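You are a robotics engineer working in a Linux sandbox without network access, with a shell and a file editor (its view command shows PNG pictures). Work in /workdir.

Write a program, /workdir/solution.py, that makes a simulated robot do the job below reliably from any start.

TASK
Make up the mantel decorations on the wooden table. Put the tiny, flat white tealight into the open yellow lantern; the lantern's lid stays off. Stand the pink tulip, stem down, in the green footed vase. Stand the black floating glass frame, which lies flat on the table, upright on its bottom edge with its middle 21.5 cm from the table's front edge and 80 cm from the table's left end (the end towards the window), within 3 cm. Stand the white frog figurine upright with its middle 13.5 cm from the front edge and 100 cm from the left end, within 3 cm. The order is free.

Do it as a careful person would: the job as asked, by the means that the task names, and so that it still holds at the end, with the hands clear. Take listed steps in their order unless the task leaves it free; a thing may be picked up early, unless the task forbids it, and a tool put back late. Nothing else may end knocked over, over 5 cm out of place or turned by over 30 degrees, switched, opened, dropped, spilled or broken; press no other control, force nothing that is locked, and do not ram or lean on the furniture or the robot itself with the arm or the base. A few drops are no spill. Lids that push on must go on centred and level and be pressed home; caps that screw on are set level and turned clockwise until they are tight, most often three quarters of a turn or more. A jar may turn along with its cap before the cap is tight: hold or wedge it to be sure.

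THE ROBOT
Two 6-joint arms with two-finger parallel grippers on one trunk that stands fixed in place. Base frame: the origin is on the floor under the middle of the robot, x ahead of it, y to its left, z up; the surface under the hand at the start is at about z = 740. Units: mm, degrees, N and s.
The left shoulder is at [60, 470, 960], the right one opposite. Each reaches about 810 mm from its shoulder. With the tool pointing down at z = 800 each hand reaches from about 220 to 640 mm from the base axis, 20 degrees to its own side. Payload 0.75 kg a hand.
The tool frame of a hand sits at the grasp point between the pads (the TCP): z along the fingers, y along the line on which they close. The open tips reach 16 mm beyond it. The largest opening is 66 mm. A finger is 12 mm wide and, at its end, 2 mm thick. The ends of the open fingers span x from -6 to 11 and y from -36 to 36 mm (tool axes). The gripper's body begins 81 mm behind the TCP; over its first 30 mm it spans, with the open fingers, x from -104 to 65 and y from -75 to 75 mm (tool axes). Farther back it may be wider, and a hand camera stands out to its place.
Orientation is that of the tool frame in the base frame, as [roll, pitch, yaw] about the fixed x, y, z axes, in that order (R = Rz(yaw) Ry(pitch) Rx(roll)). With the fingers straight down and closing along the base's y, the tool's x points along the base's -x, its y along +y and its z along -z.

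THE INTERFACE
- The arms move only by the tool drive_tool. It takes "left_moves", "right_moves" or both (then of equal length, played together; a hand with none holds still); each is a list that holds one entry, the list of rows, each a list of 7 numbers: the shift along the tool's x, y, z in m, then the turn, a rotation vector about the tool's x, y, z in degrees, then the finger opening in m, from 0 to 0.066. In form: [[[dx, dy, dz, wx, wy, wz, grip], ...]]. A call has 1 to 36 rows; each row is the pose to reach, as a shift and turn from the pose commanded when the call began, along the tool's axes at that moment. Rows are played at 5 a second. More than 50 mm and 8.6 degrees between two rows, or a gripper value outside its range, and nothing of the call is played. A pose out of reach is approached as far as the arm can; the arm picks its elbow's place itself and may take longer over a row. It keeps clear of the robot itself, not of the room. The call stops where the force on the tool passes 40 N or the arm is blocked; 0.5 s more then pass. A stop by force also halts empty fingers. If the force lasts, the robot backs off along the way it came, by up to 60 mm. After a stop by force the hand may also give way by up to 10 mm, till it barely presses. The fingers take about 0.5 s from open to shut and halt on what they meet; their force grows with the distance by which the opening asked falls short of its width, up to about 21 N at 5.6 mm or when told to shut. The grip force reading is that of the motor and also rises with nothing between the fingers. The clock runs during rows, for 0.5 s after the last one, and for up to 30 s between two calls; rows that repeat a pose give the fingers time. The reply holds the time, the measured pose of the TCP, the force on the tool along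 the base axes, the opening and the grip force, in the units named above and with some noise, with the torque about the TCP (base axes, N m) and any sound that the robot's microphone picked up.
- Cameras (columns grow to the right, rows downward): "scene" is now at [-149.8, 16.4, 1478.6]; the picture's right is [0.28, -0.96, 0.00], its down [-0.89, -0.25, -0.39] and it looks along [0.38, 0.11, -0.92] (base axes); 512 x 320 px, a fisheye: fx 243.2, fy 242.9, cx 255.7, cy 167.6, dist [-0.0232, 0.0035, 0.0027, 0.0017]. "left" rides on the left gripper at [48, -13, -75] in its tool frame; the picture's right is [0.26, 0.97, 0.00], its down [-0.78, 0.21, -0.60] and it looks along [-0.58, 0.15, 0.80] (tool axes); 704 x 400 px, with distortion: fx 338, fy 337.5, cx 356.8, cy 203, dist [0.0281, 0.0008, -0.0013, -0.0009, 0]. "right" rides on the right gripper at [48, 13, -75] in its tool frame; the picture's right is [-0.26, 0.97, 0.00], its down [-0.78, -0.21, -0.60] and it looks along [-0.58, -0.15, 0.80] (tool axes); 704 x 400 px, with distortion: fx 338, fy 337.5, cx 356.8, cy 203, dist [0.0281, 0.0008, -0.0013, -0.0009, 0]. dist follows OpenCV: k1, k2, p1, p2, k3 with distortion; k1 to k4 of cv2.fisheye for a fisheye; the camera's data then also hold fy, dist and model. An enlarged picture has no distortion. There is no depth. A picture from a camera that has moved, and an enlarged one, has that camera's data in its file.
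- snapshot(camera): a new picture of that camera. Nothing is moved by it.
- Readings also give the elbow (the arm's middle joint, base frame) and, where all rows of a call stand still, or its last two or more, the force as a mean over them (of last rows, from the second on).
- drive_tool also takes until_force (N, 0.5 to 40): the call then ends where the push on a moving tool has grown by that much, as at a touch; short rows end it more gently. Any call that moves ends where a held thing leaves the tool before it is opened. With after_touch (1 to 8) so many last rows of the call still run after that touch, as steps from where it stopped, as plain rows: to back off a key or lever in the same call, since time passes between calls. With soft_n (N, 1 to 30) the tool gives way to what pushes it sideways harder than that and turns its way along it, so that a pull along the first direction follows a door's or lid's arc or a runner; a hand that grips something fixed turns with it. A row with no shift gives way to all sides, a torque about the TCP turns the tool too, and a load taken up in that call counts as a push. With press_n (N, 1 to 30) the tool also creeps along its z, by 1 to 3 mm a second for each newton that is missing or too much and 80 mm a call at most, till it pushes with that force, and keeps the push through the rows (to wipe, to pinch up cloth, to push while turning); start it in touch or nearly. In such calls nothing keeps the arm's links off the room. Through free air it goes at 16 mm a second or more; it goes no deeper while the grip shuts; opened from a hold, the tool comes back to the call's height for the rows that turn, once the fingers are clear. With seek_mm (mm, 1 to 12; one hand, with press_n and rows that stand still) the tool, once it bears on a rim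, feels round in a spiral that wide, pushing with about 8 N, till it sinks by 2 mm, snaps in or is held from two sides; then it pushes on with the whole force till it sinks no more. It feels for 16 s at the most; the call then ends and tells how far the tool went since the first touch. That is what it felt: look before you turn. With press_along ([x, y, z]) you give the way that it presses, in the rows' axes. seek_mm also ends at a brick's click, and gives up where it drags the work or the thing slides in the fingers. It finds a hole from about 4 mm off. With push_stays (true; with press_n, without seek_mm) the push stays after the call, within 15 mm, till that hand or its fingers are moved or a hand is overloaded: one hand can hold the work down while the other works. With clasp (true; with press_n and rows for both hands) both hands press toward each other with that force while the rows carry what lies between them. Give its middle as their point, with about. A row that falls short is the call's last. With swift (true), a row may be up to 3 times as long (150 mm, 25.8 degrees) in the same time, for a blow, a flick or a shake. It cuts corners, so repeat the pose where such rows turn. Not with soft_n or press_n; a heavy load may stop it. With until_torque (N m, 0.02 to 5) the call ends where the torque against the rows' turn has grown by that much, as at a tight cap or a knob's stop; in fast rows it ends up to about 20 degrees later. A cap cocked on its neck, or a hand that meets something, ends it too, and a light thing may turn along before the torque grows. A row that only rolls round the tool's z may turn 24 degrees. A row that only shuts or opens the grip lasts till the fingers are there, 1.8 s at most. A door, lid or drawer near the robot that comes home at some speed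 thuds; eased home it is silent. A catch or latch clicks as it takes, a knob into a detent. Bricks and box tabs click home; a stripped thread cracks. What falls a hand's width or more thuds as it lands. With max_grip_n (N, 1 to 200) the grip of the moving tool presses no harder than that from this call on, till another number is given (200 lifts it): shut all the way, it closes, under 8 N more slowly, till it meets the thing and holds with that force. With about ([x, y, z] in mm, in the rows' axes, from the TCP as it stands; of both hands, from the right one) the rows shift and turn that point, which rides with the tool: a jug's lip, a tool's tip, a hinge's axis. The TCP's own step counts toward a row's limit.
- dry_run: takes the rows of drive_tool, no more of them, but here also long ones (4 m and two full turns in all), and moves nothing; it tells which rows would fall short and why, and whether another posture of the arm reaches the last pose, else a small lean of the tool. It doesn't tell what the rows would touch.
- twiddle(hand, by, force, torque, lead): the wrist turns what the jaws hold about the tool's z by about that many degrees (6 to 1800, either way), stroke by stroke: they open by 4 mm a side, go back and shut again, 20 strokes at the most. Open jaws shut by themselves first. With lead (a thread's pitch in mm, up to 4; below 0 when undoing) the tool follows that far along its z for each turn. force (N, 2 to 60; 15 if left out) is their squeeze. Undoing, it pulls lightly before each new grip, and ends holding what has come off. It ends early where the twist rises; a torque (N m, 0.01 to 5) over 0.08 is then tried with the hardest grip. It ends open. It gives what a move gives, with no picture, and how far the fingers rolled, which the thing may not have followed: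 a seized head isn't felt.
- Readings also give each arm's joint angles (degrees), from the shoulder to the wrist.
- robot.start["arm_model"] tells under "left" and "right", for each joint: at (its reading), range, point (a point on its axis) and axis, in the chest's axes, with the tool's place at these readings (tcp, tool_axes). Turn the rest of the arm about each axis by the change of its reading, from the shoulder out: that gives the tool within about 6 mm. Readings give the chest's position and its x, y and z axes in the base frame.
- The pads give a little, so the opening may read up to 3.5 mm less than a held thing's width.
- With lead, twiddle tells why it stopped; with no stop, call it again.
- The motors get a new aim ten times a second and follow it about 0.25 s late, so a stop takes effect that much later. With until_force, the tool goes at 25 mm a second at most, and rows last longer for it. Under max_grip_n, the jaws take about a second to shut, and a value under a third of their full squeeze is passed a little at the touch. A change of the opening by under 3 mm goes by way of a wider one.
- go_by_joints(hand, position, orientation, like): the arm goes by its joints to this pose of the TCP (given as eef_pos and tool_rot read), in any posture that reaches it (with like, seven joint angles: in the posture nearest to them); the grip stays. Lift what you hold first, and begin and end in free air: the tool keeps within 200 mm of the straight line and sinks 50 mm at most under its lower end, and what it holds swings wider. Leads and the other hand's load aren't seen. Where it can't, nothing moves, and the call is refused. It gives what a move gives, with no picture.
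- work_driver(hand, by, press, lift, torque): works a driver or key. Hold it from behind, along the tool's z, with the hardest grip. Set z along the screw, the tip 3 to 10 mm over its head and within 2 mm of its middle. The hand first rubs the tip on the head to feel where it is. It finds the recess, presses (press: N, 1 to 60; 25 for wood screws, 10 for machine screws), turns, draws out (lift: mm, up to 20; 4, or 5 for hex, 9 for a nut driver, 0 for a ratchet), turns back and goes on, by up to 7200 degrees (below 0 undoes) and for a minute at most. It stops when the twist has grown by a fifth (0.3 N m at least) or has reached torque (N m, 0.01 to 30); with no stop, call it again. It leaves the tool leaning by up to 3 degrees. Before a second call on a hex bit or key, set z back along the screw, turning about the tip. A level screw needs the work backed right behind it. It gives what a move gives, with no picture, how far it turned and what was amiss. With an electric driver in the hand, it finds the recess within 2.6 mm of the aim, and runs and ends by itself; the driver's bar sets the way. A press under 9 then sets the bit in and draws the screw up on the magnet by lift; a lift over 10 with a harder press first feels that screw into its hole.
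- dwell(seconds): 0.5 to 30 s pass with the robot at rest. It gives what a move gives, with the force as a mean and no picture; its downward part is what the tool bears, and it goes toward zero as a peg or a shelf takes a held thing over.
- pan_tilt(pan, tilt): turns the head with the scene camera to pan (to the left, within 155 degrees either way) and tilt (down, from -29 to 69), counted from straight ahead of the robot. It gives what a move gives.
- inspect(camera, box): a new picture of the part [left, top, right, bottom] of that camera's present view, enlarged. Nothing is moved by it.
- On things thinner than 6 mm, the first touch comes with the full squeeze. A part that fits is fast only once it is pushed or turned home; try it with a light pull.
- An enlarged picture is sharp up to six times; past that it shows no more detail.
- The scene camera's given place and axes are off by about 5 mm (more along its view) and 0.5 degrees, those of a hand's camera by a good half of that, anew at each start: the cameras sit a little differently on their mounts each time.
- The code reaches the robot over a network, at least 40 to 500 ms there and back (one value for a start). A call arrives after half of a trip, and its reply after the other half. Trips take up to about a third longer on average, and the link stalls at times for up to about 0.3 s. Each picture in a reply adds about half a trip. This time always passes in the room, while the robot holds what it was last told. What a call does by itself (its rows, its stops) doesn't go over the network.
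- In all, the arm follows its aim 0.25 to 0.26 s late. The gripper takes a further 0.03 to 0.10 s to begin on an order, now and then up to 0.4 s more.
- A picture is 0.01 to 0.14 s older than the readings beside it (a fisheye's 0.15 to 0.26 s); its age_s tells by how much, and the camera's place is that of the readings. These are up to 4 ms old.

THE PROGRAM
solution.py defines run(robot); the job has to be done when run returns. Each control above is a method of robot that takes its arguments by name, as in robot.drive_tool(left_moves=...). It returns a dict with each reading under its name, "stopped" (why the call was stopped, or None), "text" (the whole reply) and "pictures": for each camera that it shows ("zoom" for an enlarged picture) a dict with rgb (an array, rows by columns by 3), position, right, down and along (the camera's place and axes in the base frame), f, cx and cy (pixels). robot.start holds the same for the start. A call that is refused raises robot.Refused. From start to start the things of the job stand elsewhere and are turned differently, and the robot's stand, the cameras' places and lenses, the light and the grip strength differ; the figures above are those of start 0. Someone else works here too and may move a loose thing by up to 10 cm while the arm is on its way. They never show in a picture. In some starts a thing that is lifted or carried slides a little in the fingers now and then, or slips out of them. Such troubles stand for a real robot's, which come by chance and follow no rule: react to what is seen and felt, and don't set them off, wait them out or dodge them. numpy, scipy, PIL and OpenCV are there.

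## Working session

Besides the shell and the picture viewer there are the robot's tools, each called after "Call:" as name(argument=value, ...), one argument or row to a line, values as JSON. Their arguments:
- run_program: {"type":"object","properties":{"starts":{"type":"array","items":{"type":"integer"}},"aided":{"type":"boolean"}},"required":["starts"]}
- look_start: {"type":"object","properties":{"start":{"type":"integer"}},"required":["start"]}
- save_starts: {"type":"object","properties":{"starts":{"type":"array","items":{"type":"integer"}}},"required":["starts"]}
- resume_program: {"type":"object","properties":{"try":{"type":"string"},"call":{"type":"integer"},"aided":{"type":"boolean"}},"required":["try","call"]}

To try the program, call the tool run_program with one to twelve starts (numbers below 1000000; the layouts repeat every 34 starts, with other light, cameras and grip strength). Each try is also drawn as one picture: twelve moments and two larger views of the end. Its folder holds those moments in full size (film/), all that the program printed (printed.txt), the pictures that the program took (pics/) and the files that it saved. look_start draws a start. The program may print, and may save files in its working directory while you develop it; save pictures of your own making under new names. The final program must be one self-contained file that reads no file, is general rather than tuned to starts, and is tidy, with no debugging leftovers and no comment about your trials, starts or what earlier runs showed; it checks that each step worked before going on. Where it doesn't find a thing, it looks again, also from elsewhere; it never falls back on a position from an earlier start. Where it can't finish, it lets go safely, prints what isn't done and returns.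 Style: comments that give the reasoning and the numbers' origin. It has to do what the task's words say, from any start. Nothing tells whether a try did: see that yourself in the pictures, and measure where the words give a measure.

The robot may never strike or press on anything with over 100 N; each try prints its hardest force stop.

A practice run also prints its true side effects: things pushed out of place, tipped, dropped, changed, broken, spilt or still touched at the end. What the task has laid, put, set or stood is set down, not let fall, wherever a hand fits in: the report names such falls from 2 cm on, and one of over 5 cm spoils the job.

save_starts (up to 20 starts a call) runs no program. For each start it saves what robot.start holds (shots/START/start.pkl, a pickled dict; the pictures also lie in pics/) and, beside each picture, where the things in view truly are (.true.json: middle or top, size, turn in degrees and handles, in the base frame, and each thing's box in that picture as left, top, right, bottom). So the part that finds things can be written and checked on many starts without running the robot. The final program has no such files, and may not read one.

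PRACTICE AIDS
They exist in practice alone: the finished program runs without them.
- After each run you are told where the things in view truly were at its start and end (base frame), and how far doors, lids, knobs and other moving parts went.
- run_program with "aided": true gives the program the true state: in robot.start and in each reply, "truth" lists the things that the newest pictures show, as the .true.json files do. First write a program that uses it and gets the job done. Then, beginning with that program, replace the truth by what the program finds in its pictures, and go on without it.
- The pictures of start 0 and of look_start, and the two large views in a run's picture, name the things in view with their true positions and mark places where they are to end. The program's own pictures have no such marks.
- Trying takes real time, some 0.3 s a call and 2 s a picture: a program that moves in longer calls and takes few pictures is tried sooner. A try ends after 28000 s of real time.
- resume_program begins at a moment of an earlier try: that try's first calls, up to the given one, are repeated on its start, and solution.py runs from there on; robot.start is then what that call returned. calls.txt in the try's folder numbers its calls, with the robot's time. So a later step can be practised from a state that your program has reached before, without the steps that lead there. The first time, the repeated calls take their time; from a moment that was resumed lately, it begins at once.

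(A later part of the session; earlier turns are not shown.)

Call:
run_program(
  starts=[250,251,252,253,254,255,256,257,258,259,260,261],
)

```text
start 250: the program ran to its end; ended at 1714 s after 865 calls; force stops 0; side effects: none; picture: runs/061_start250/film.png
truly, at the start (base frame, mm): tealight middle [375.0, 281.0, 748.0], turned -158.0 degrees; ceramic lantern middle [479.0, 219.0, 848.0], turned -88.0 degrees; silk tulip middle [416.0, 359.0, 751.0], turned -90.0 degrees; footed vase middle [373.0, 510.0, 828.0], turned 14.0 degrees; floating frame middle [404.0, -80.0, 755.0], turned 90.0 degrees; framing table top [575.0, -50.0, 740.0], turned -90.0 degrees; frog figurine middle [439.0, -291.0, 790.0], turned -90.0 degrees; top rail middle [630.0, -300.0, 957.0], turned 78.0 degrees
truly, at the end (base frame, mm): tealight middle [477.0, 221.0, 753.0], turned -23.0 degrees; ceramic lantern middle [479.0, 219.0, 848.0], turned -88.0 degrees; silk tulip middle [375.0, 533.0, 898.0], turned -118.0 degrees; footed vase middle [373.0, 510.0, 828.0], turned 14.0 degrees; floating frame middle [469.0, 48.0, 854.0], turned 91.0 degrees; framing table top [575.0, -50.0, 740.0], turned -90.0 degrees; frog figurine middle [391.0, -159.0, 790.0], turned 13.0 degrees
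truly, parts that move: green candle key slides from 0 (shut) to 2 (open) mm: -0 at the start, -0 to -0 on the way, -0 at the end; cream candle key slides from 0 (shut) to 2 (open) mm: -0 at the start, -0 to -0 on the way, -0 at the end; left framing table drawer slides from 0 (shut) to 685 (open) mm: 0 at the start, 0 to 0 on the way, 0 at the end; right framing table drawer slides from 0 (shut) to 685 (open) mm: 0 at the start, 0 to 0 on the way, 0 at the end; walnut frame easel leg turns from 0 (shut) to 32 (open) degrees: -0 at the start, -0 to -0 on the way, -0 at the end
Putting the frog at its place: the frog has tipped over.
Putting the frog at its place: the right arm cannot reach [ 376. -142.  813.].
Putting the frog at its place: the frog could not be approached.
Putting the frog at its place: the frog could not be approached.
Putting the frog at its place: the right arm cannot reach [ 379. -141.  808.].
All four decorations are in place.

start 251: the program ran to its end; ended at 392 s after 246 calls; force stops 0; side effects: none; picture: runs/061_start251/film.png
truly, at the start (base frame, mm): tealight middle [285.0, 371.0, 748.0], turned 40.0 degrees; ceramic lantern middle [470.0, 127.0, 848.0], turned 89.0 degrees; silk tulip middle [416.0, 259.0, 751.0], turned -90.0 degrees; footed vase middle [421.0, 423.0, 828.0], turned -13.0 degrees; floating frame middle [404.0, -180.0, 755.0], turned 90.0 degrees; framing table top [575.0, -150.0, 740.0], turned -90.0 degrees; frog figurine middle [317.0, -496.0, 790.0], turned -90.0 degrees; glazed poppy photo middle [403.0, -180.0, 756.0], turned 90.0 degrees; floating frame pane middle [403.0, -180.0, 754.0], turned 90.0 degrees
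truly, at the end (base frame, mm): tealight middle [469.0, 127.0, 753.0], turned 25.0 degrees; ceramic lantern middle [470.0, 127.0, 848.0], turned 89.0 degrees; silk tulip middle [421.0, 445.0, 897.0], turned -148.0 degrees; footed vase middle [421.0, 423.0, 828.0], turned -13.0 degrees; floating frame middle [466.0, -50.0, 854.0], turned 89.0 degrees; frog figurine middle [385.0, -253.0, 790.0], turned -90.0 degrees
truly, parts that move: green candle key slides from 0 (shut) to 2 (open) mm: -0 at the start, -0 to -0 on the way, -0 at the end; cream candle key slides from 0 (shut) to 2 (open) mm: -0 at the start, -0 to -0 on the way, -0 at the end; minute hand turns from 0 (shut) to 360 (open) degrees: 0 at the start, 0 to 0 on the way, 0 at the end; second hand turns from 0 (shut) to 360 (open) degrees: -0 at the start, -0 to -0 on the way, -0 at the end; hour hand turns from 0 (shut) to 360 (open) degrees: -0 at the start, -0 to -0 on the way, -0 at the end; left framing table drawer slides from 0 (shut) to 685 (open) mm: 0 at the start, 0 to 0 on the way, 0 at the end; winding key turns from 0 (shut) to 360 (open) degrees: 0 at the start, 0 to 0 on the way, 0 at the end; right framing table drawer slides from 0 (shut) to 685 (open) mm: 0 at the start, 0 to 0 on the way, 0 at the end
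All four decorations are in place.

start 252: the program ran to its end; ended at 472 s after 271 calls; force stops 0; side effects: none; picture: runs/061_start252/film.png
truly, at the start (base frame, mm): tealight middle [286.0, 186.0, 748.0], turned 56.0 degrees; ceramic lantern middle [451.0, 139.0, 848.0], turned 69.0 degrees; silk tulip middle [416.0, 259.0, 751.0], turned -90.0 degrees; footed vase middle [305.0, 417.0, 828.0], turned 95.0 degrees; floating frame middle [404.0, -180.0, 755.0], turned 90.0 degrees; framing table top [575.0, -150.0, 740.0], turned -90.0 degrees; frog figurine middle [413.0, -470.0, 790.0], turned -90.0 degrees; glazed poppy photo middle [403.0, -180.0, 756.0], turned 90.0 degrees; floating frame pane middle [403.0, -180.0, 754.0], turned 90.0 degrees
truly, at the end (base frame, mm): tealight middle [452.0, 139.0, 753.0], turned 71.0 degrees; ceramic lantern middle [451.0, 139.0, 848.0], turned 69.0 degrees; silk tulip middle [312.0, 439.0, 898.0], turned -152.0 degrees; footed vase middle [305.0, 417.0, 828.0], turned 95.0 degrees; floating frame middle [465.0, -51.0, 854.0], turned 90.0 degrees; frog figurine middle [389.0, -251.0, 790.0], turned -89.0 degrees
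truly, parts that move: green candle key slides from 0 (shut) to 2 (open) mm: -0 at the start, -0 to -0 on the way, -0 at the end; cream candle key slides from 0 (shut) to 2 (open) mm: -0 at the start, -0 to -0 on the way, -0 at the end; minute hand turns from 0 (shut) to 360 (open) degrees: 0 at the start, 0 to 0 on the way, 0 at the end; hour hand turns from 0 (shut) to 360 (open) degrees: -0 at the start, -0 to -0 on the way, -0 at the end; left framing table drawer slides from 0 (shut) to 685 (open) mm: 0 at the start, 0 to 0 on the way, 0 at the end; second hand turns from 0 (shut) to 360 (open) degrees: -0 at the start, -0 to -0 on the way, -0 at the end; right framing table drawer slides from 0 (shut) to 685 (open) mm: 0 at the start, 0 to 0 on the way, 0 at the end
All four decorations are in place.

start 253: the program ran to its end; ended at 470 s after 258 calls; force stops 0; side effects: none; picture: runs/061_start253/film.png
truly, at the start (base frame, mm): tealight middle [338.0, 351.0, 748.0], turned 172.0 degrees; ceramic lantern middle [455.0, 124.0, 848.0], turned -105.0 degrees; silk tulip middle [466.0, 259.0, 751.0], turned -90.0 degrees; footed vase middle [511.0, 446.0, 828.0], turned -110.0 degrees; floating frame middle [454.0, -180.0, 755.0], turned 90.0 degrees; framing table top [625.0, -150.0, 740.0], turned -90.0 degrees; frog figurine middle [519.0, -491.0, 790.0], turned -90.0 degrees; glazed poppy photo middle [453.0, -180.0, 756.0], turned 90.0 degrees; floating frame pane middle [453.0, -180.0, 754.0], turned 90.0 degrees
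truly, at the end (base frame, mm): tealight middle [454.0, 123.0, 753.0], turned 162.0 degrees; ceramic lantern middle [455.0, 124.0, 848.0], turned -105.0 degrees; silk tulip middle [515.0, 468.0, 897.0], turned -171.0 degrees; footed vase middle [511.0, 446.0, 828.0], turned -110.0 degrees; floating frame middle [519.0, -53.0, 854.0], turned 89.0 degrees; frog figurine middle [438.0, -256.0, 790.0], turned -87.0 degrees
truly, parts that move: green candle key slides from 0 (shut) to 2 (open) mm: -0 at the start, -0 to -0 on the way, -0 at the end; minute hand turns from 0 (shut) to 360 (open) degrees: 0 at the start, 0 to 0 on the way, 0 at the end; second hand turns from 0 (shut) to 360 (open) degrees: -0 at the start, -0 to -0 on the way, -0 at the end; hour hand turns from 0 (shut) to 360 (open) degrees: -0 at the start, -0 to -0 on the way, -0 at the end; cream candle key slides from 0 (shut) to 2 (open) mm: -0 at the start, -0 to -0 on the way, -0 at the end; left framing table drawer slides from 0 (shut) to 685 (open) mm: 0 at the start, 0 to 0 on the way, 0 at the end; winding key turns from 0 (shut) to 360 (open) degrees: 0 at the start, 0 to 0 on the way, 0 at the end; right framing table drawer slides from 0 (shut) to 685 (open) mm: 0 at the start, 0 to 0 on the way, 0 at the end
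All four decorations are in place.

start 254: the program ran to its end; ended at 532 s after 340 calls; force stops 0; side effects: none; picture: runs/061_start254/film.png
truly, at the start (base frame, mm): tealight middle [277.0, 188.0, 748.0], turned -55.0 degrees; ceramic lantern middle [433.0, 152.0, 848.0], turned 71.0 degrees; silk tulip middle [416.0, 259.0, 751.0], turned -90.0 degrees; footed vase middle [421.0, 394.0, 828.0], turned -133.0 degrees; floating frame middle [404.0, -180.0, 755.0], turned 90.0 degrees; framing table top [575.0, -150.0, 740.0], turned -90.0 degrees; frog figurine middle [393.0, -340.0, 790.0], turned -90.0 degrees; glazed poppy photo middle [403.0, -180.0, 756.0], turned 90.0 degrees; floating frame pane middle [403.0, -180.0, 754.0], turned 90.0 degrees
truly, at the end (base frame, mm): tealight middle [431.0, 153.0, 753.0], turned -130.0 degrees; ceramic lantern middle [433.0, 152.0, 848.0], turned 71.0 degrees; silk tulip middle [407.0, 401.0, 892.0], turned -101.0 degrees; footed vase middle [421.0, 394.0, 828.0], turned -133.0 degrees; floating frame middle [469.0, -53.0, 854.0], turned 89.0 degrees; framing table top [575.0, -150.0, 740.0], turned -90.0 degrees; frog figurine middle [387.0, -253.0, 790.0], turned -88.0 degrees
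truly, parts that move: green candle key slides from 0 (shut) to 2 (open) mm: -0 at the start, -0 to -0 on the way, -0 at the end; cream candle key slides from 0 (shut) to 2 (open) mm: -0 at the start, -0 to -0 on the way, -0 at the end; minute hand turns from 0 (shut) to 360 (open) degrees: 0 at the start, 0 to 0 on the way, 0 at the end; hour hand turns from 0 (shut) to 360 (open) degrees: -0 at the start, -0 to -0 on the way, -0 at the end; left framing table drawer slides from 0 (shut) to 685 (open) mm: 0 at the start, 0 to 0 on the way, 0 at the end; right framing table drawer slides from 0 (shut) to 685 (open) mm: 0 at the start, 0 to 0 on the way, 0 at the end
All four decorations are in place.

start 255: the program ran to its end; ended at 419 s after 251 calls; force stops 0; side effects: none; picture: runs/061_start255/film.png
truly, at the start (base frame, mm): tealight middle [343.0, 443.0, 748.0], turned -21.0 degrees; ceramic lantern middle [373.0, 164.0, 848.0], turned -5.0 degrees; silk tulip middle [416.0, 259.0, 751.0], turned -90.0 degrees; footed vase middle [468.0, 439.0, 828.0], turned -33.0 degrees; floating frame middle [404.0, -180.0, 755.0], turned 90.0 degrees; framing table top [575.0, -150.0, 740.0], turned -90.0 degrees; frog figurine middle [370.0, -446.0, 790.0], turned -90.0 degrees; glazed poppy photo middle [403.0, -180.0, 756.0], turned 90.0 degrees; floating frame pane middle [403.0, -180.0, 754.0], turned 90.0 degrees
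truly, at the end (base frame, mm): tealight middle [371.0, 164.0, 753.0], turned -110.0 degrees; ceramic lantern middle [373.0, 164.0, 848.0], turned -5.0 degrees; silk tulip middle [465.0, 461.0, 897.0], turned -154.0 degrees; footed vase middle [468.0, 439.0, 828.0], turned -33.0 degrees; floating frame middle [468.0, -51.0, 854.0], turned 90.0 degrees; frog figurine middle [387.0, -252.0, 790.0], turned -89.0 degrees
truly, parts that move: green candle key slides from 0 (shut) to 2 (open) mm: -0 at the start, -0 to -0 on the way, -0 at the end; minute hand turns from 0 (shut) to 360 (open) degrees: 0 at the start, 0 to 0 on the way, 0 at the end; hour hand turns from 0 (shut) to 360 (open) degrees: -0 at the start, -0 to -0 on the way, -0 at the end; second hand turns from 0 (shut) to 360 (open) degrees: -0 at the start, -0 to -0 on the way, -0 at the end; left framing table drawer slides from 0 (shut) to 685 (open) mm: 0 at the start, 0 to 0 on the way, 0 at the end; cream candle key slides from 0 (shut) to 2 (open) mm: -0 at the start, -0 to -0 on the way, -0 at the end; winding key turns from 0 (shut) to 360 (open) degrees: 0 at the start, 0 to 0 on the way, 0 at the end; right framing table drawer slides from 0 (shut) to 685 (open) mm: 0 at the start, 0 to 0 on the way, 0 at the end
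All four decorations are in place.

start 256: the program ran to its end; ended at 534 s after 339 calls; force stops 0; side effects: none; picture: runs/061_start256/film.png
truly, at the start (base frame, mm): tealight middle [285.0, 383.0, 748.0], turned -68.0 degrees; ceramic lantern middle [429.0, 178.0, 848.0], turned -90.0 degrees; silk tulip middle [366.0, 309.0, 751.0], turned -90.0 degrees; footed vase middle [356.0, 497.0, 828.0], turned -141.0 degrees; floating frame middle [354.0, -130.0, 755.0], turned 90.0 degrees; framing table top [525.0, -100.0, 740.0], turned -90.0 degrees; frog figurine middle [262.0, -445.0, 790.0], turned -90.0 degrees; top rail middle [580.0, -350.0, 957.0], turned 78.0 degrees; glazed beach photo middle [580.0, -350.0, 853.0], turned 78.0 degrees
truly, at the end (base frame, mm): tealight middle [429.0, 178.0, 753.0], turned 0.0 degrees; ceramic lantern middle [429.0, 178.0, 848.0], turned -90.0 degrees; silk tulip middle [383.0, 425.0, 897.0], turned 49.0 degrees; footed vase middle [407.0, 423.0, 828.0], turned -139.0 degrees; floating frame middle [419.0, -5.0, 854.0], turned 89.0 degrees; framing table top [525.0, -100.0, 740.0], turned -90.0 degrees; frog figurine middle [339.0, -208.0, 790.0], turned -89.0 degrees
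truly, parts that move: green candle key slides from 0 (shut) to 2 (open) mm: -0 at the start, -0 to -0 on the way, -0 at the end; cream candle key slides from 0 (shut) to 2 (open) mm: -0 at the start, -0 to -0 on the way, -0 at the end; minute hand turns from 0 (shut) to 360 (open) degrees: 0 at the start, 0 to 0 on the way, 0 at the end; second hand turns from 0 (shut) to 360 (open) degrees: -0 at the start, -0 to -0 on the way, -0 at the end; hour hand turns from 0 (shut) to 360 (open) degrees: -0 at the start, -0 to -0 on the way, -0 at the end; right framing table drawer slides from 0 (shut) to 685 (open) mm: 0 at the start, 0 to 0 on the way, 0 at the end
All four decorations are in place.

start 257: the program ran to its end; ended at 581 s after 317 calls; force stops 1, the hardest at 40 N; side effects: none; picture: runs/061_start257/film.png
truly, at the start (base frame, mm): tealight middle [244.0, 363.0, 748.0], turned 176.0 degrees; ceramic lantern middle [307.0, 107.0, 848.0], turned -2.0 degrees; silk tulip middle [366.0, 259.0, 751.0], turned -90.0 degrees; footed vase middle [383.0, 413.0, 828.0], turned -66.0 degrees; floating frame middle [354.0, -180.0, 755.0], turned 90.0 degrees; framing table top [525.0, -150.0, 740.0], turned -90.0 degrees; frog figurine middle [414.0, -424.0, 790.0], turned -90.0 degrees; glazed poppy photo middle [353.0, -180.0, 756.0], turned 90.0 degrees; floating frame pane middle [353.0, -180.0, 754.0], turned 90.0 degrees; top rail middle [457.0, -180.0, 755.0], turned 90.0 degrees
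truly, at the end (base frame, mm): tealight middle [304.0, 106.0, 753.0], turned -23.0 degrees; ceramic lantern middle [307.0, 107.0, 848.0], turned -2.0 degrees; silk tulip middle [377.0, 428.0, 893.0], turned -142.0 degrees; footed vase middle [383.0, 413.0, 828.0], turned -66.0 degrees; floating frame middle [416.0, -55.0, 854.0], turned 105.0 degrees; frog figurine middle [339.0, -254.0, 790.0], turned -84.0 degrees; lantern lid middle [350.0, 600.0, 790.0], turned -90.0 degrees
truly, parts that move: green candle key slides from 0 (shut) to 2 (open) mm: -0 at the start, -0 to -0 on the way, -0 at the end; cream candle key slides from 0 (shut) to 2 (open) mm: -0 at the start, -0 to -0 on the way, -0 at the end; minute hand turns from 0 (shut) to 360 (open) degrees: 0 at the start, 0 to 0 on the way, 0 at the end; second hand turns from 0 (shut) to 360 (open) degrees: -0 at the start, -0 to -0 on the way, -0 at the end; hour hand turns from 0 (shut) to 360 (open) degrees: -0 at the start, -0 to -0 on the way, -0 at the end; walnut frame easel leg turns from 0 (shut) to 32 (open) degrees: -0 at the start, -0 to -0 on the way, -0 at the end; winding key turns from 0 (shut) to 360 (open) degrees: 0 at the start, 0 to 0 on the way, 0 at the end; right framing table drawer slides from 0 (shut) to 685 (open) mm: 0 at the start, 0 to 0 on the way, 0 at the end
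Putting the tealight into the lantern: the fingers closed to 49 mm: that is not the tealight.
All four decorations are in place.

start 258: the program ran to its end; ended at 431 s after 246 calls; force stops 0; side effects: none; picture: runs/061_start258/film.png
truly, at the start (base frame, mm): tealight middle [263.0, 467.0, 748.0], turned 125.0 degrees; ceramic lantern middle [317.0, 171.0, 848.0], turned 104.0 degrees; silk tulip middle [366.0, 309.0, 751.0], turned -90.0 degrees; footed vase middle [394.0, 467.0, 828.0], turned 137.0 degrees; floating frame middle [354.0, -130.0, 755.0], turned 90.0 degrees; framing table top [525.0, -100.0, 740.0], turned -90.0 degrees; frog figurine middle [306.0, -419.0, 790.0], turned -90.0 degrees; top rail middle [580.0, -350.0, 957.0], turned 78.0 degrees; glazed beach photo middle [580.0, -350.0, 853.0], turned 78.0 degrees; flameless candle middle [530.0, 320.0, 791.0], turned -90.0 degrees
truly, at the end (base frame, mm): tealight middle [316.0, 173.0, 753.0], turned 35.0 degrees; ceramic lantern middle [317.0, 171.0, 848.0], turned 104.0 degrees; silk tulip middle [405.0, 451.0, 892.0], turned -162.0 degrees; footed vase middle [394.0, 467.0, 828.0], turned 137.0 degrees; floating frame middle [419.0, 0.0, 854.0], turned 90.0 degrees; frog figurine middle [339.0, -203.0, 790.0], turned -87.0 degrees
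truly, parts that move: green candle key slides from 0 (shut) to 2 (open) mm: -0 at the start, -0 to -0 on the way, -0 at the end; minute hand turns from 0 (shut) to 360 (open) degrees: 0 at the start, 0 to 0 on the way, 0 at the end; second hand turns from 0 (shut) to 360 (open) degrees: -0 at the start, -0 to -0 on the way, -0 at the end; hour hand turns from 0 (shut) to 360 (open) degrees: -0 at the start, -0 to -0 on the way, -0 at the end; cream candle key slides from 0 (shut) to 2 (open) mm: -0 at the start, -0 to -0 on the way, -0 at the end; winding key turns from 0 (shut) to 360 (open) degrees: 0 at the start, 0 to 0 on the way, 0 at the end; right framing table drawer slides from 0 (shut) to 685 (open) mm: 0 at the start, 0 to 0 on the way, 0 at the end
All four decorations are in place.

start 259: the program ran to its end; ended at 425 s after 261 calls; force stops 0; side effects: none; picture: runs/061_start259/film.png
truly, at the start (base frame, mm): tealight middle [386.0, 323.0, 748.0], turned 172.0 degrees; ceramic lantern middle [443.0, 137.0, 848.0], turned 172.0 degrees; silk tulip middle [466.0, 259.0, 751.0], turned -90.0 degrees; footed vase middle [518.0, 370.0, 828.0], turned -105.0 degrees; floating frame middle [454.0, -180.0, 755.0], turned 90.0 degrees; framing table top [625.0, -150.0, 740.0], turned -90.0 degrees; frog figurine middle [395.0, -436.0, 790.0], turned -90.0 degrees; glazed poppy photo middle [453.0, -180.0, 756.0], turned 90.0 degrees; floating frame pane middle [453.0, -180.0, 754.0], turned 90.0 degrees
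truly, at the end (base frame, mm): tealight middle [445.0, 135.0, 753.0], turned 158.0 degrees; ceramic lantern middle [443.0, 137.0, 848.0], turned 172.0 degrees; silk tulip middle [502.0, 378.0, 893.0], turned -91.0 degrees; footed vase middle [518.0, 370.0, 828.0], turned -105.0 degrees; floating frame middle [519.0, -46.0, 854.0], turned 91.0 degrees; frog figurine middle [437.0, -250.0, 790.0], turned -86.0 degrees
truly, parts that move: minute hand turns from 0 (shut) to 360 (open) degrees: 0 at the start, 0 to 0 on the way, 0 at the end; hour hand turns from 0 (shut) to 360 (open) degrees: -0 at the start, -0 to -0 on the way, -0 at the end; green candle key slides from 0 (shut) to 2 (open) mm: -0 at the start, -0 to -0 on the way, -0 at the end; cream candle key slides from 0 (shut) to 2 (open) mm: -0 at the start, -0 to -0 on the way, -0 at the end; second hand turns from 0 (shut) to 360 (open) degrees: -0 at the start, -0 to -0 on the way, -0 at the end; left framing table drawer slides from 0 (shut) to 685 (open) mm: 0 at the start, 0 to 0 on the way, 0 at the end; right framing table drawer slides from 0 (shut) to 685 (open) mm: 0 at the start, 0 to 0 on the way, 0 at the end
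All four decorations are in place.

start 260: the program ran to its end; ended at 460 s after 266 calls; force stops 0; side effects: none; picture: runs/061_start260/film.png
truly, at the start (base frame, mm): tealight middle [340.0, 350.0, 748.0], turned -90.0 degrees; ceramic lantern middle [409.0, 186.0, 848.0], turned -38.0 degrees; silk tulip middle [416.0, 309.0, 751.0], turned -90.0 degrees; footed vase middle [380.0, 479.0, 828.0], turned -45.0 degrees; floating frame middle [404.0, -130.0, 755.0], turned 90.0 degrees; framing table top [575.0, -100.0, 740.0], turned -90.0 degrees; frog figurine middle [402.0, -329.0, 790.0], turned -90.0 degrees; glazed poppy photo middle [403.0, -130.0, 756.0], turned 90.0 degrees; floating frame pane middle [403.0, -130.0, 754.0], turned 90.0 degrees
truly, at the end (base frame, mm): tealight middle [409.0, 188.0, 753.0], turned -35.0 degrees; ceramic lantern middle [409.0, 186.0, 848.0], turned -38.0 degrees; silk tulip middle [377.0, 501.0, 897.0], turned -156.0 degrees; footed vase middle [380.0, 479.0, 828.0], turned -45.0 degrees; floating frame middle [467.0, -3.0, 854.0], turned 90.0 degrees; frog figurine middle [386.0, -204.0, 790.0], turned -87.0 degrees
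truly, parts that move: green candle key slides from 0 (shut) to 2 (open) mm: -0 at the start, -0 to -0 on the way, -0 at the end; cream candle key slides from 0 (shut) to 2 (open) mm: -0 at the start, -0 to -0 on the way, -0 at the end; minute hand turns from 0 (shut) to 360 (open) degrees: 0 at the start, 0 to 0 on the way, 0 at the end; left framing table drawer slides from 0 (shut) to 685 (open) mm: 0 at the start, 0 to 0 on the way, 0 at the end; second hand turns from 0 (shut) to 360 (open) degrees: -0 at the start, -0 to -0 on the way, -0 at the end; right framing table drawer slides from 0 (shut) to 685 (open) mm: 0 at the start, 0 to 0 on the way, 0 at the end
All four decorations are in place.

start 261: the program ran to its end; ended at 462 s after 264 calls; force stops 0; side effects: none; picture: runs/061_start261/film.png
truly, at the start (base frame, mm): tealight middle [398.0, 246.0, 748.0], turned -89.0 degrees; ceramic lantern middle [511.0, 180.0, 848.0], turned 3.0 degrees; silk tulip middle [466.0, 309.0, 751.0], turned -90.0 degrees; footed vase middle [430.0, 468.0, 828.0], turned 1.0 degrees; floating frame middle [454.0, -130.0, 755.0], turned 90.0 degrees; framing table top [625.0, -100.0, 740.0], turned -90.0 degrees; frog figurine middle [424.0, -391.0, 790.0], turned -90.0 degrees; glazed poppy photo middle [453.0, -130.0, 756.0], turned 90.0 degrees; floating frame pane middle [453.0, -130.0, 754.0], turned 90.0 degrees
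truly, at the end (base frame, mm): tealight middle [507.0, 177.0, 753.0], turned 140.0 degrees; ceramic lantern middle [511.0, 180.0, 848.0], turned 3.0 degrees; silk tulip middle [449.0, 465.0, 891.0], turned -120.0 degrees; footed vase middle [430.0, 468.0, 828.0], turned 1.0 degrees; floating frame middle [518.0, 1.0, 854.0], turned 90.0 degrees; framing table top [625.0, -100.0, 740.0], turned -90.0 degrees; frog figurine middle [436.0, -202.0, 790.0], turned -88.0 degrees
truly, parts that move: green candle key slides from 0 (shut) to 2 (open) mm: -0 at the start, -0 to -0 on the way, -0 at the end; minute hand turns from 0 (shut) to 360 (open) degrees: 0 at the start, 0 to 0 on the way, 0 at the end; hour hand turns from 0 (shut) to 360 (open) degrees: -0 at the start, -0 to -0 on the way, -0 at the end; cream candle key slides from 0 (shut) to 2 (open) mm: -0 at the start, -0 to -0 on the way, -0 at the end; left framing table drawer slides from 0 (shut) to 685 (open) mm: 0 at the start, 0 to 0 on the way, 0 at the end; small frame easel leg turns from 0 (shut) to 32 (open) degrees: -0 at the start, -0 to -0 on the way, -0 at the end; second hand turns from 0 (shut) to 360 (open) degrees: -0 at the start, -0 to -0 on the way, -0 at the end; small spray bottle trigger turns from 0 (shut) to 20 (open) degrees: -0 at the start, -0 to -0 on the way, -0 at the end
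All four decorations are in place.
```

View /workdir/runs/061_start250/film.png

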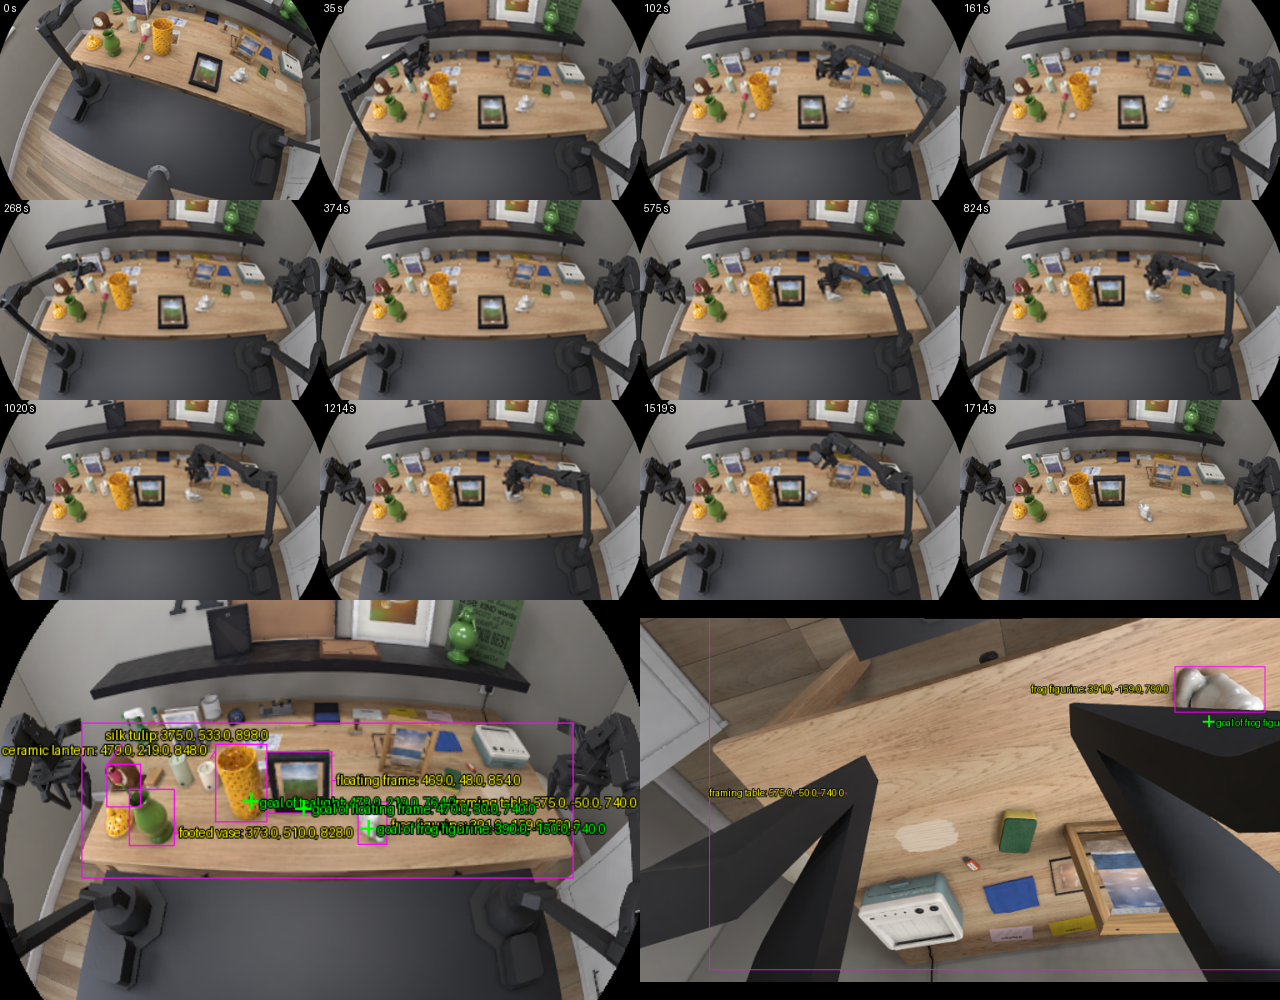

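View /workdir/runs/061_start257/film.png

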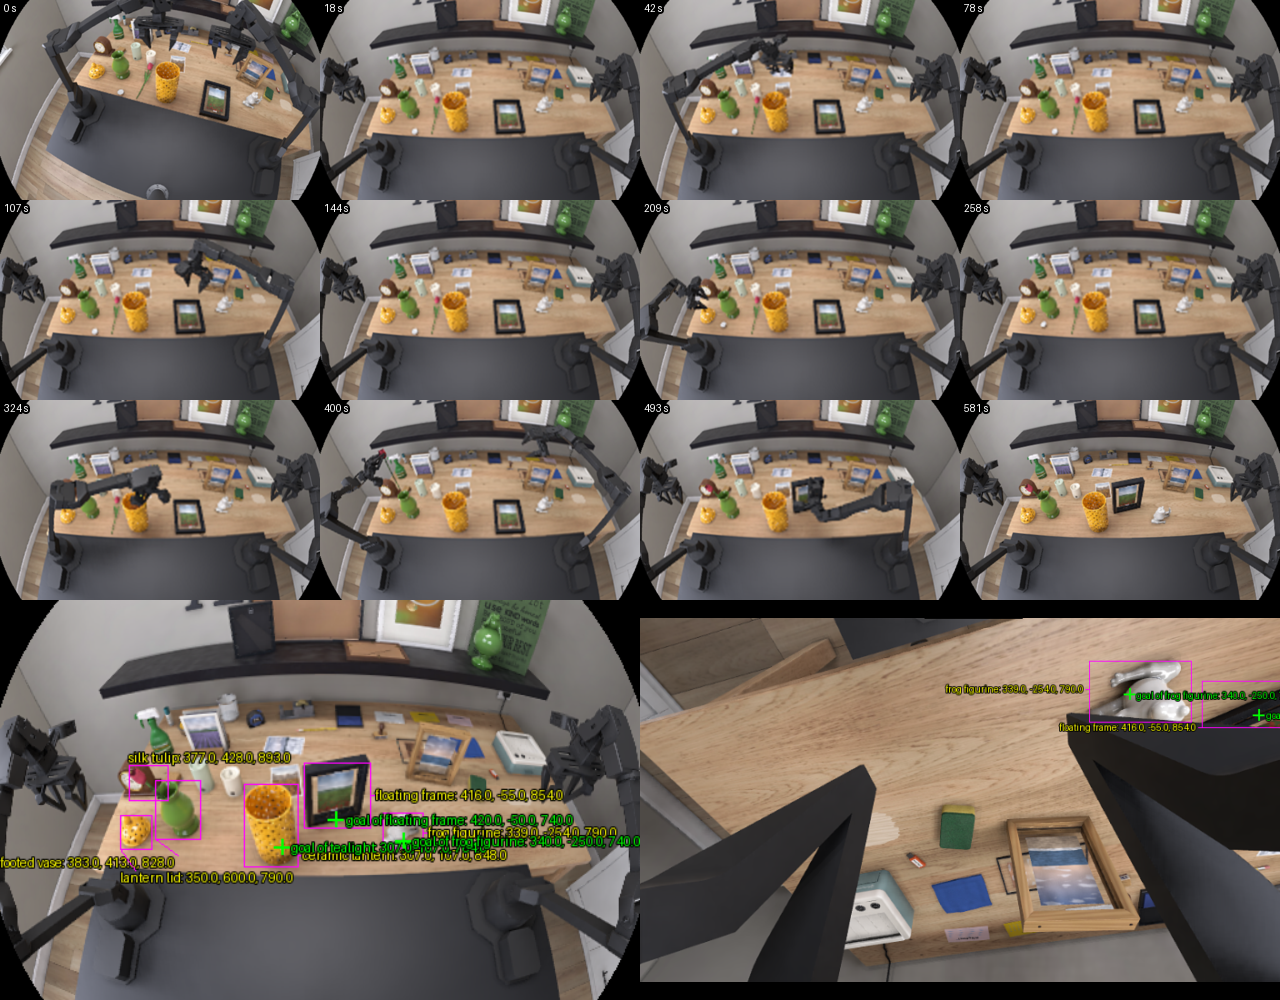

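```bash
cd /workdir; grep -n -i -B14 -A12 "stop" runs/061_start257/calls.txt | cut -c1-260 | head -80
```

```text
(no output)
```

```bash
cd /workdir && sed -n 60,135p runs/061_start257/calls.txt | cut -c1-150; ls runs/061_start257/pics | grep png | sed -n 55,125p | tr '\n' ' '
```

```text
60 146.4 s inspect
61 146.8 s inspect
62 159.2 s inspect
63 159.8 s inspect
64 161.1 s inspect
65 161.6 s inspect
66 169.4 s drive_tool
67 170.9 s drive_tool
68 171.2 s snapshot
69 171.7 s inspect
70 174.2 s drive_tool
71 174.5 s snapshot
72 175.1 s inspect
73 177.7 s drive_tool
74 178.0 s snapshot
75 178.5 s inspect
76 181.1 s drive_tool
77 181.4 s snapshot
78 181.9 s inspect
79 182.7 s inspect
80 186.3 s drive_tool
81 193.5 s drive_tool
82 193.8 s inspect
83 194.3 s inspect
84 194.8 s inspect
85 195.3 s inspect
86 195.8 s inspect
87 196.3 s inspect
88 196.8 s inspect
89 197.3 s inspect
90 197.8 s inspect
91 198.3 s inspect
92 208.8 s drive_tool
93 210.0 s drive_tool
94 211.2 s drive_tool
95 211.6 s snapshot
96 212.0 s inspect
97 213.8 s drive_tool
98 214.1 s snapshot
99 214.6 s inspect
100 217.1 s drive_tool
101 217.4 s snapshot
102 217.9 s inspect
103 220.4 s drive_tool
104 220.7 s snapshot
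105 221.2 s inspect
106 223.8 s drive_tool
107 225.0 s drive_tool
108 225.3 s snapshot
109 225.8 s inspect
110 228.3 s drive_tool
111 229.6 s drive_tool
112 230.8 s drive_tool
113 232.2 s drive_tool
114 234.0 s drive_tool
115 235.3 s drive_tool
116 236.3 s go_by_joints
117 237.7 s drive_tool
118 239.1 s dwell
119 240.8 s drive_tool
120 245.3 s drive_tool
121 253.4 s drive_tool
122 254.6 s drive_tool
123 254.9 s inspect
124 255.4 s inspect
125 255.9 s inspect
126 256.4 s inspect
127 256.9 s inspect
128 257.3 s inspect
129 257.8 s inspect
130 258.3 s inspect
131 258.7 s inspect
132 259.2 s inspect
133 261.6 s inspect
134 262.1 s inspect
135 263.4 s inspect
107_zoom.png 108_zoom.png 109_zoom.png 110_zoom.png 111_zoom.png 112_zoom.png 113_zoom.png 114_zoom.png 119_left.png 120_zoom.png 122_left.png 123_zoom.png 125_left.png 126_zoom.png 129_left.png 130_zoom.png 133_left.png 134_zoom.png 150_zoom.png 151_zoom.png 152_zoom.png 153_zoom.png 154_zoom.png 155_zoom.png 156_zoom.png 157_zoom.png 159_zoom.png 160_zoom.png 161_zoom.png 162_zoom.png 163_zoom.png 164_zoom.png 167_left.png 168_zoom.png 172_left.png 173_zoom.png 175_left.png 176_zoom.png 179_left.png 180_zoom.png 182_left.png 183_zoom.png 194_left.png 195_zoom.png 206_zoom.png 209_left.png 210_zoom.png 211_zoom.png 212_zoom.png 213_zoom.png 216_left.png 218_zoom.png 219_zoom.png 221_left.png 222_zoom.png 223_zoom.png 225_left.png 226_zoom.png 227_zoom.png 231_left.png 232_zoom.png 233_zoom.png 237_left.png 238_zoom.png 239_zoom.png 249_zoom.png 250_zoom.png 251_right.png 252_zoom.png 254_zoom.png 255_zoom.png 
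```

```bash
cd /workdir && sed -n 225,865p runs/061_start250/calls.txt | awk '{printf "%s ",$0; if(NR%6==0) print ""}' | sed 's/drive_tool/D/g; s/inspect/I/g; s/snapshot/S/g' | cut -c1-220 | head -60; ls runs/061_start250/pics | grep -c png
```

```text
225 441.3 s D 226 442.7 s D 227 443.2 s S 228 443.8 s I 229 446.8 s S 230 447.4 s I 
231 450.6 s I 232 455.6 s D 233 456.0 s I 234 456.7 s I 235 457.2 s I 236 457.8 s I 
237 458.4 s I 238 458.9 s I 239 459.4 s I 240 460.0 s I 241 460.5 s I 242 461.1 s I 
243 464.2 s I 244 465.1 s I 245 470.9 s D 246 472.3 s D 247 472.6 s S 248 473.2 s I 
249 473.8 s I 250 476.6 s D 251 477.9 s D 252 479.3 s D 253 480.6 s D 254 481.1 s S 
255 481.6 s I 256 482.2 s I 257 485.1 s D 258 486.4 s D 259 487.6 s D 260 488.0 s S 
261 488.6 s I 262 489.2 s I 263 492.1 s D 264 493.3 s D 265 494.6 s D 266 496.1 s D 
267 496.6 s S 268 497.2 s I 269 497.7 s I 270 503.6 s D 271 504.0 s S 272 504.6 s I 
273 505.1 s I 274 511.6 s D 275 513.4 s D 276 515.4 s D 277 517.0 s D 278 517.4 s S 
279 518.0 s I 280 522.0 s D 281 530.3 s D 282 532.8 s D 283 533.2 s I 284 535.1 s D 
285 536.4 s D 286 536.8 s I 287 539.1 s D 288 540.4 s D 289 542.1 s D 290 542.5 s S 
291 543.1 s I 292 545.3 s D 293 547.0 s D 294 548.4 s dwell 295 556.6 s D 296 564.6 s D 
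297 567.6 s D 298 568.9 s D 299 570.5 s D 300 571.8 s dwell 301 573.3 s D 302 574.9 s D 
303 579.2 s D 304 584.5 s D 305 584.9 s I 306 585.4 s I 307 586.0 s I 308 586.6 s I 
309 587.2 s I 310 587.7 s I 311 588.2 s I 312 588.8 s I 313 589.4 s I 314 590.0 s I 
315 592.5 s I 316 593.2 s I 317 602.0 s D 318 603.5 s D 319 604.0 s S 320 604.5 s I 
321 605.1 s I 322 610.5 s D 323 611.8 s D 324 613.1 s D 325 614.3 s D 326 614.7 s S 
327 615.3 s I 328 615.8 s I 329 621.1 s D 330 622.4 s D 331 623.7 s D 332 624.1 s S 
333 624.6 s I 334 625.2 s I 335 631.1 s D 336 636.0 s D 337 636.4 s I 338 637.0 s I 
339 637.6 s I 340 638.1 s I 341 638.6 s I 342 639.2 s I 343 639.8 s I 344 640.3 s I 
345 640.9 s I 346 641.5 s I 347 654.1 s D 348 655.4 s D 349 655.9 s S 350 656.5 s I 
351 657.1 s I 352 663.5 s D 353 664.7 s D 354 666.0 s D 355 666.4 s S 356 667.0 s I 
357 667.6 s I 358 673.9 s D 359 675.2 s D 360 676.6 s D 361 677.0 s S 362 677.7 s I 
363 678.3 s I 364 694.6 s S 365 695.2 s I 366 695.8 s I 367 710.6 s I 368 721.4 s D 
369 722.7 s D 370 724.0 s D 371 724.4 s S 372 725.0 s I 373 725.6 s I 374 733.7 s D 
375 734.1 s I 376 734.6 s I 377 735.2 s I 378 735.9 s I 379 736.4 s I 380 737.0 s I 
381 737.7 s I 382 738.2 s I 383 738.8 s I 384 739.4 s I 385 752.8 s D 386 754.1 s D 
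387 754.5 s S 388 755.0 s I 389 755.6 s I 390 764.2 s D 391 764.5 s I 392 765.2 s I 
393 765.7 s I 394 766.2 s I 395 766.8 s I 396 767.3 s I 397 767.9 s I 398 768.5 s I 
399 769.1 s I 400 769.7 s I 401 782.3 s D 402 783.6 s D 403 784.0 s S 404 784.7 s I 
405 785.2 s I 406 793.5 s D 407 793.9 s I 408 794.5 s I 409 795.1 s I 410 795.7 s I 
411 796.2 s I 412 796.9 s I 413 797.5 s I 414 798.1 s I 415 798.6 s I 416 799.2 s I 
417 804.9 s I 418 805.7 s I 419 814.4 s D 420 815.7 s D 421 816.1 s S 422 816.7 s I 
423 817.2 s I 424 822.6 s D 425 823.9 s D 426 824.3 s S 427 824.9 s I 428 825.5 s I 
429 831.1 s D 430 831.5 s S 431 832.0 s I 432 832.8 s I 433 839.0 s D 434 844.1 s D 
435 844.5 s I 436 845.0 s I 437 845.5 s I 438 846.1 s I 439 846.7 s I 440 847.3 s I 
441 847.8 s I 442 848.4 s I 443 848.9 s I 444 849.5 s I 445 865.8 s D 446 867.0 s D 
447 867.4 s S 448 868.1 s I 449 868.6 s I 450 877.8 s D 451 878.3 s I 452 878.9 s I 
453 879.4 s I 454 880.0 s I 455 880.5 s I 456 881.1 s I 457 881.7 s I 458 882.4 s I 
459 882.9 s I 460 883.4 s I 461 899.7 s D 462 901.0 s D 463 901.5 s S 464 902.1 s I 
465 902.8 s I 466 909.6 s D 467 910.9 s D 468 912.1 s D 469 913.4 s D 470 913.8 s S 
471 914.5 s I 472 915.0 s I 473 921.9 s D 474 923.1 s D 475 924.5 s D 476 925.8 s D 
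477 926.1 s S 478 926.8 s I 479 927.3 s I 480 934.8 s D 481 940.0 s D 482 940.4 s I 
483 941.1 s I 484 941.6 s I 485 942.1 s I 486 942.8 s I 487 943.4 s I 488 944.0 s I 
489 944.6 s I 490 945.2 s I 491 945.8 s I 492 960.2 s D 493 961.5 s D 494 962.0 s S 
495 962.6 s I 496 963.3 s I 497 970.0 s D 498 971.3 s D 499 972.6 s D 500 974.0 s D 
501 974.3 s S 502 974.9 s I 503 975.5 s I 504 981.8 s D 505 983.1 s D 506 984.4 s D 
507 985.9 s D 508 986.5 s S 509 987.0 s I 510 987.6 s I 511 995.1 s D 512 1000.4 s D 
513 1000.8 s I 514 1001.3 s I 515 1001.9 s I 516 1002.4 s I 517 1003.0 s I 518 1003.6 s I 
519 1004.3 s I 520 1004.9 s I 521 1005.4 s I 522 1006.0 s I 523 1019.7 s D 524 1021.0 s D 
525 1021.4 s S 526 1022.0 s I 527 1022.6 s I 528 1031.2 s D 529 1031.7 s I 530 1032.2 s I 
531 1032.8 s I 532 1033.4 s I 533 1033.9 s I 534 1034.6 s I 535 1035.2 s I 536 1035.8 s I 
537 1036.3 s I 538 1036.8 s I 539 1042.4 s I 540 1043.0 s I 541 1048.6 s D 542 1049.9 s D 
543 1050.3 s S 544 1055.6 s D 545 1056.0 s I 546 1061.9 s D 547 1063.4 s D 548 1063.8 s I 
549 1064.4 s S 550 1064.9 s I 551 1070.9 s D 552 1071.3 s I 553 1072.0 s I 554 1072.9 s I 
555 1083.1 s D 556 1084.6 s D 557 1085.0 s S 558 1085.6 s I 559 1086.2 s I 560 1092.6 s D 
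561 1093.9 s D 562 1095.2 s D 563 1095.6 s S 564 1096.3 s I 565 1097.0 s I 566 1104.0 s D 
567 1105.2 s D 568 1106.6 s D 569 1107.1 s S 570 1107.8 s I 571 1108.3 s I 572 1129.5 s S 
573 1130.0 s I 574 1130.6 s I 575 1148.0 s I 576 1159.4 s D 577 1160.8 s D 578 1162.1 s D 
579 1162.5 s S 580 1163.1 s I 581 1163.7 s I 582 1172.0 s D 583 1172.3 s I 584 1172.9 s I 
466
```

```bash
cd /workdir && cat > dev/sheet.py <<'E'
import sys,glob,cv2,numpy as np,os
run,lo,hi=sys.argv[1],int(sys.argv[2]),int(sys.argv[3]); pat=sys.argv[4] if len(sys.argv)>4 else ''
fs=[f for f in sorted(glob.glob(f'/workdir/runs/{run}/pics/*{pat}.png'),key=lambda f:int(os.path.basename(f).split('_')[0])) if lo<=int(os.path.basename(f).split('_')[0])<=hi]
H=int(os.environ.get('H',260)); rows=[[]]; w=0
for f in fs:
    im=cv2.imread(f); im=cv2.resize(im,(im.shape[1]*H//im.shape[0],H),interpolation=cv2.INTER_AREA); cv2.putText(im,os.path.basename(f)[:-4],(3,14),0,0.5,(0,0,255),2)
    if w+im.shape[1]>1950: rows.append([]); w=0
    rows[-1].append(im); w+=im.shape[1]
M=np.zeros((H*len(rows),1950,3),np.uint8)
for i,r in enumerate(rows): r=np.hstack(r); M[i*H:i*H+H,:r.shape[1]]=r
cv2.imwrite('/workdir/pics/v1.png',M); print(len(fs),M.shape)
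E
python dev/sheet.py 061_start257 119 195
```

```text
36 (1820, 1950, 3)
```

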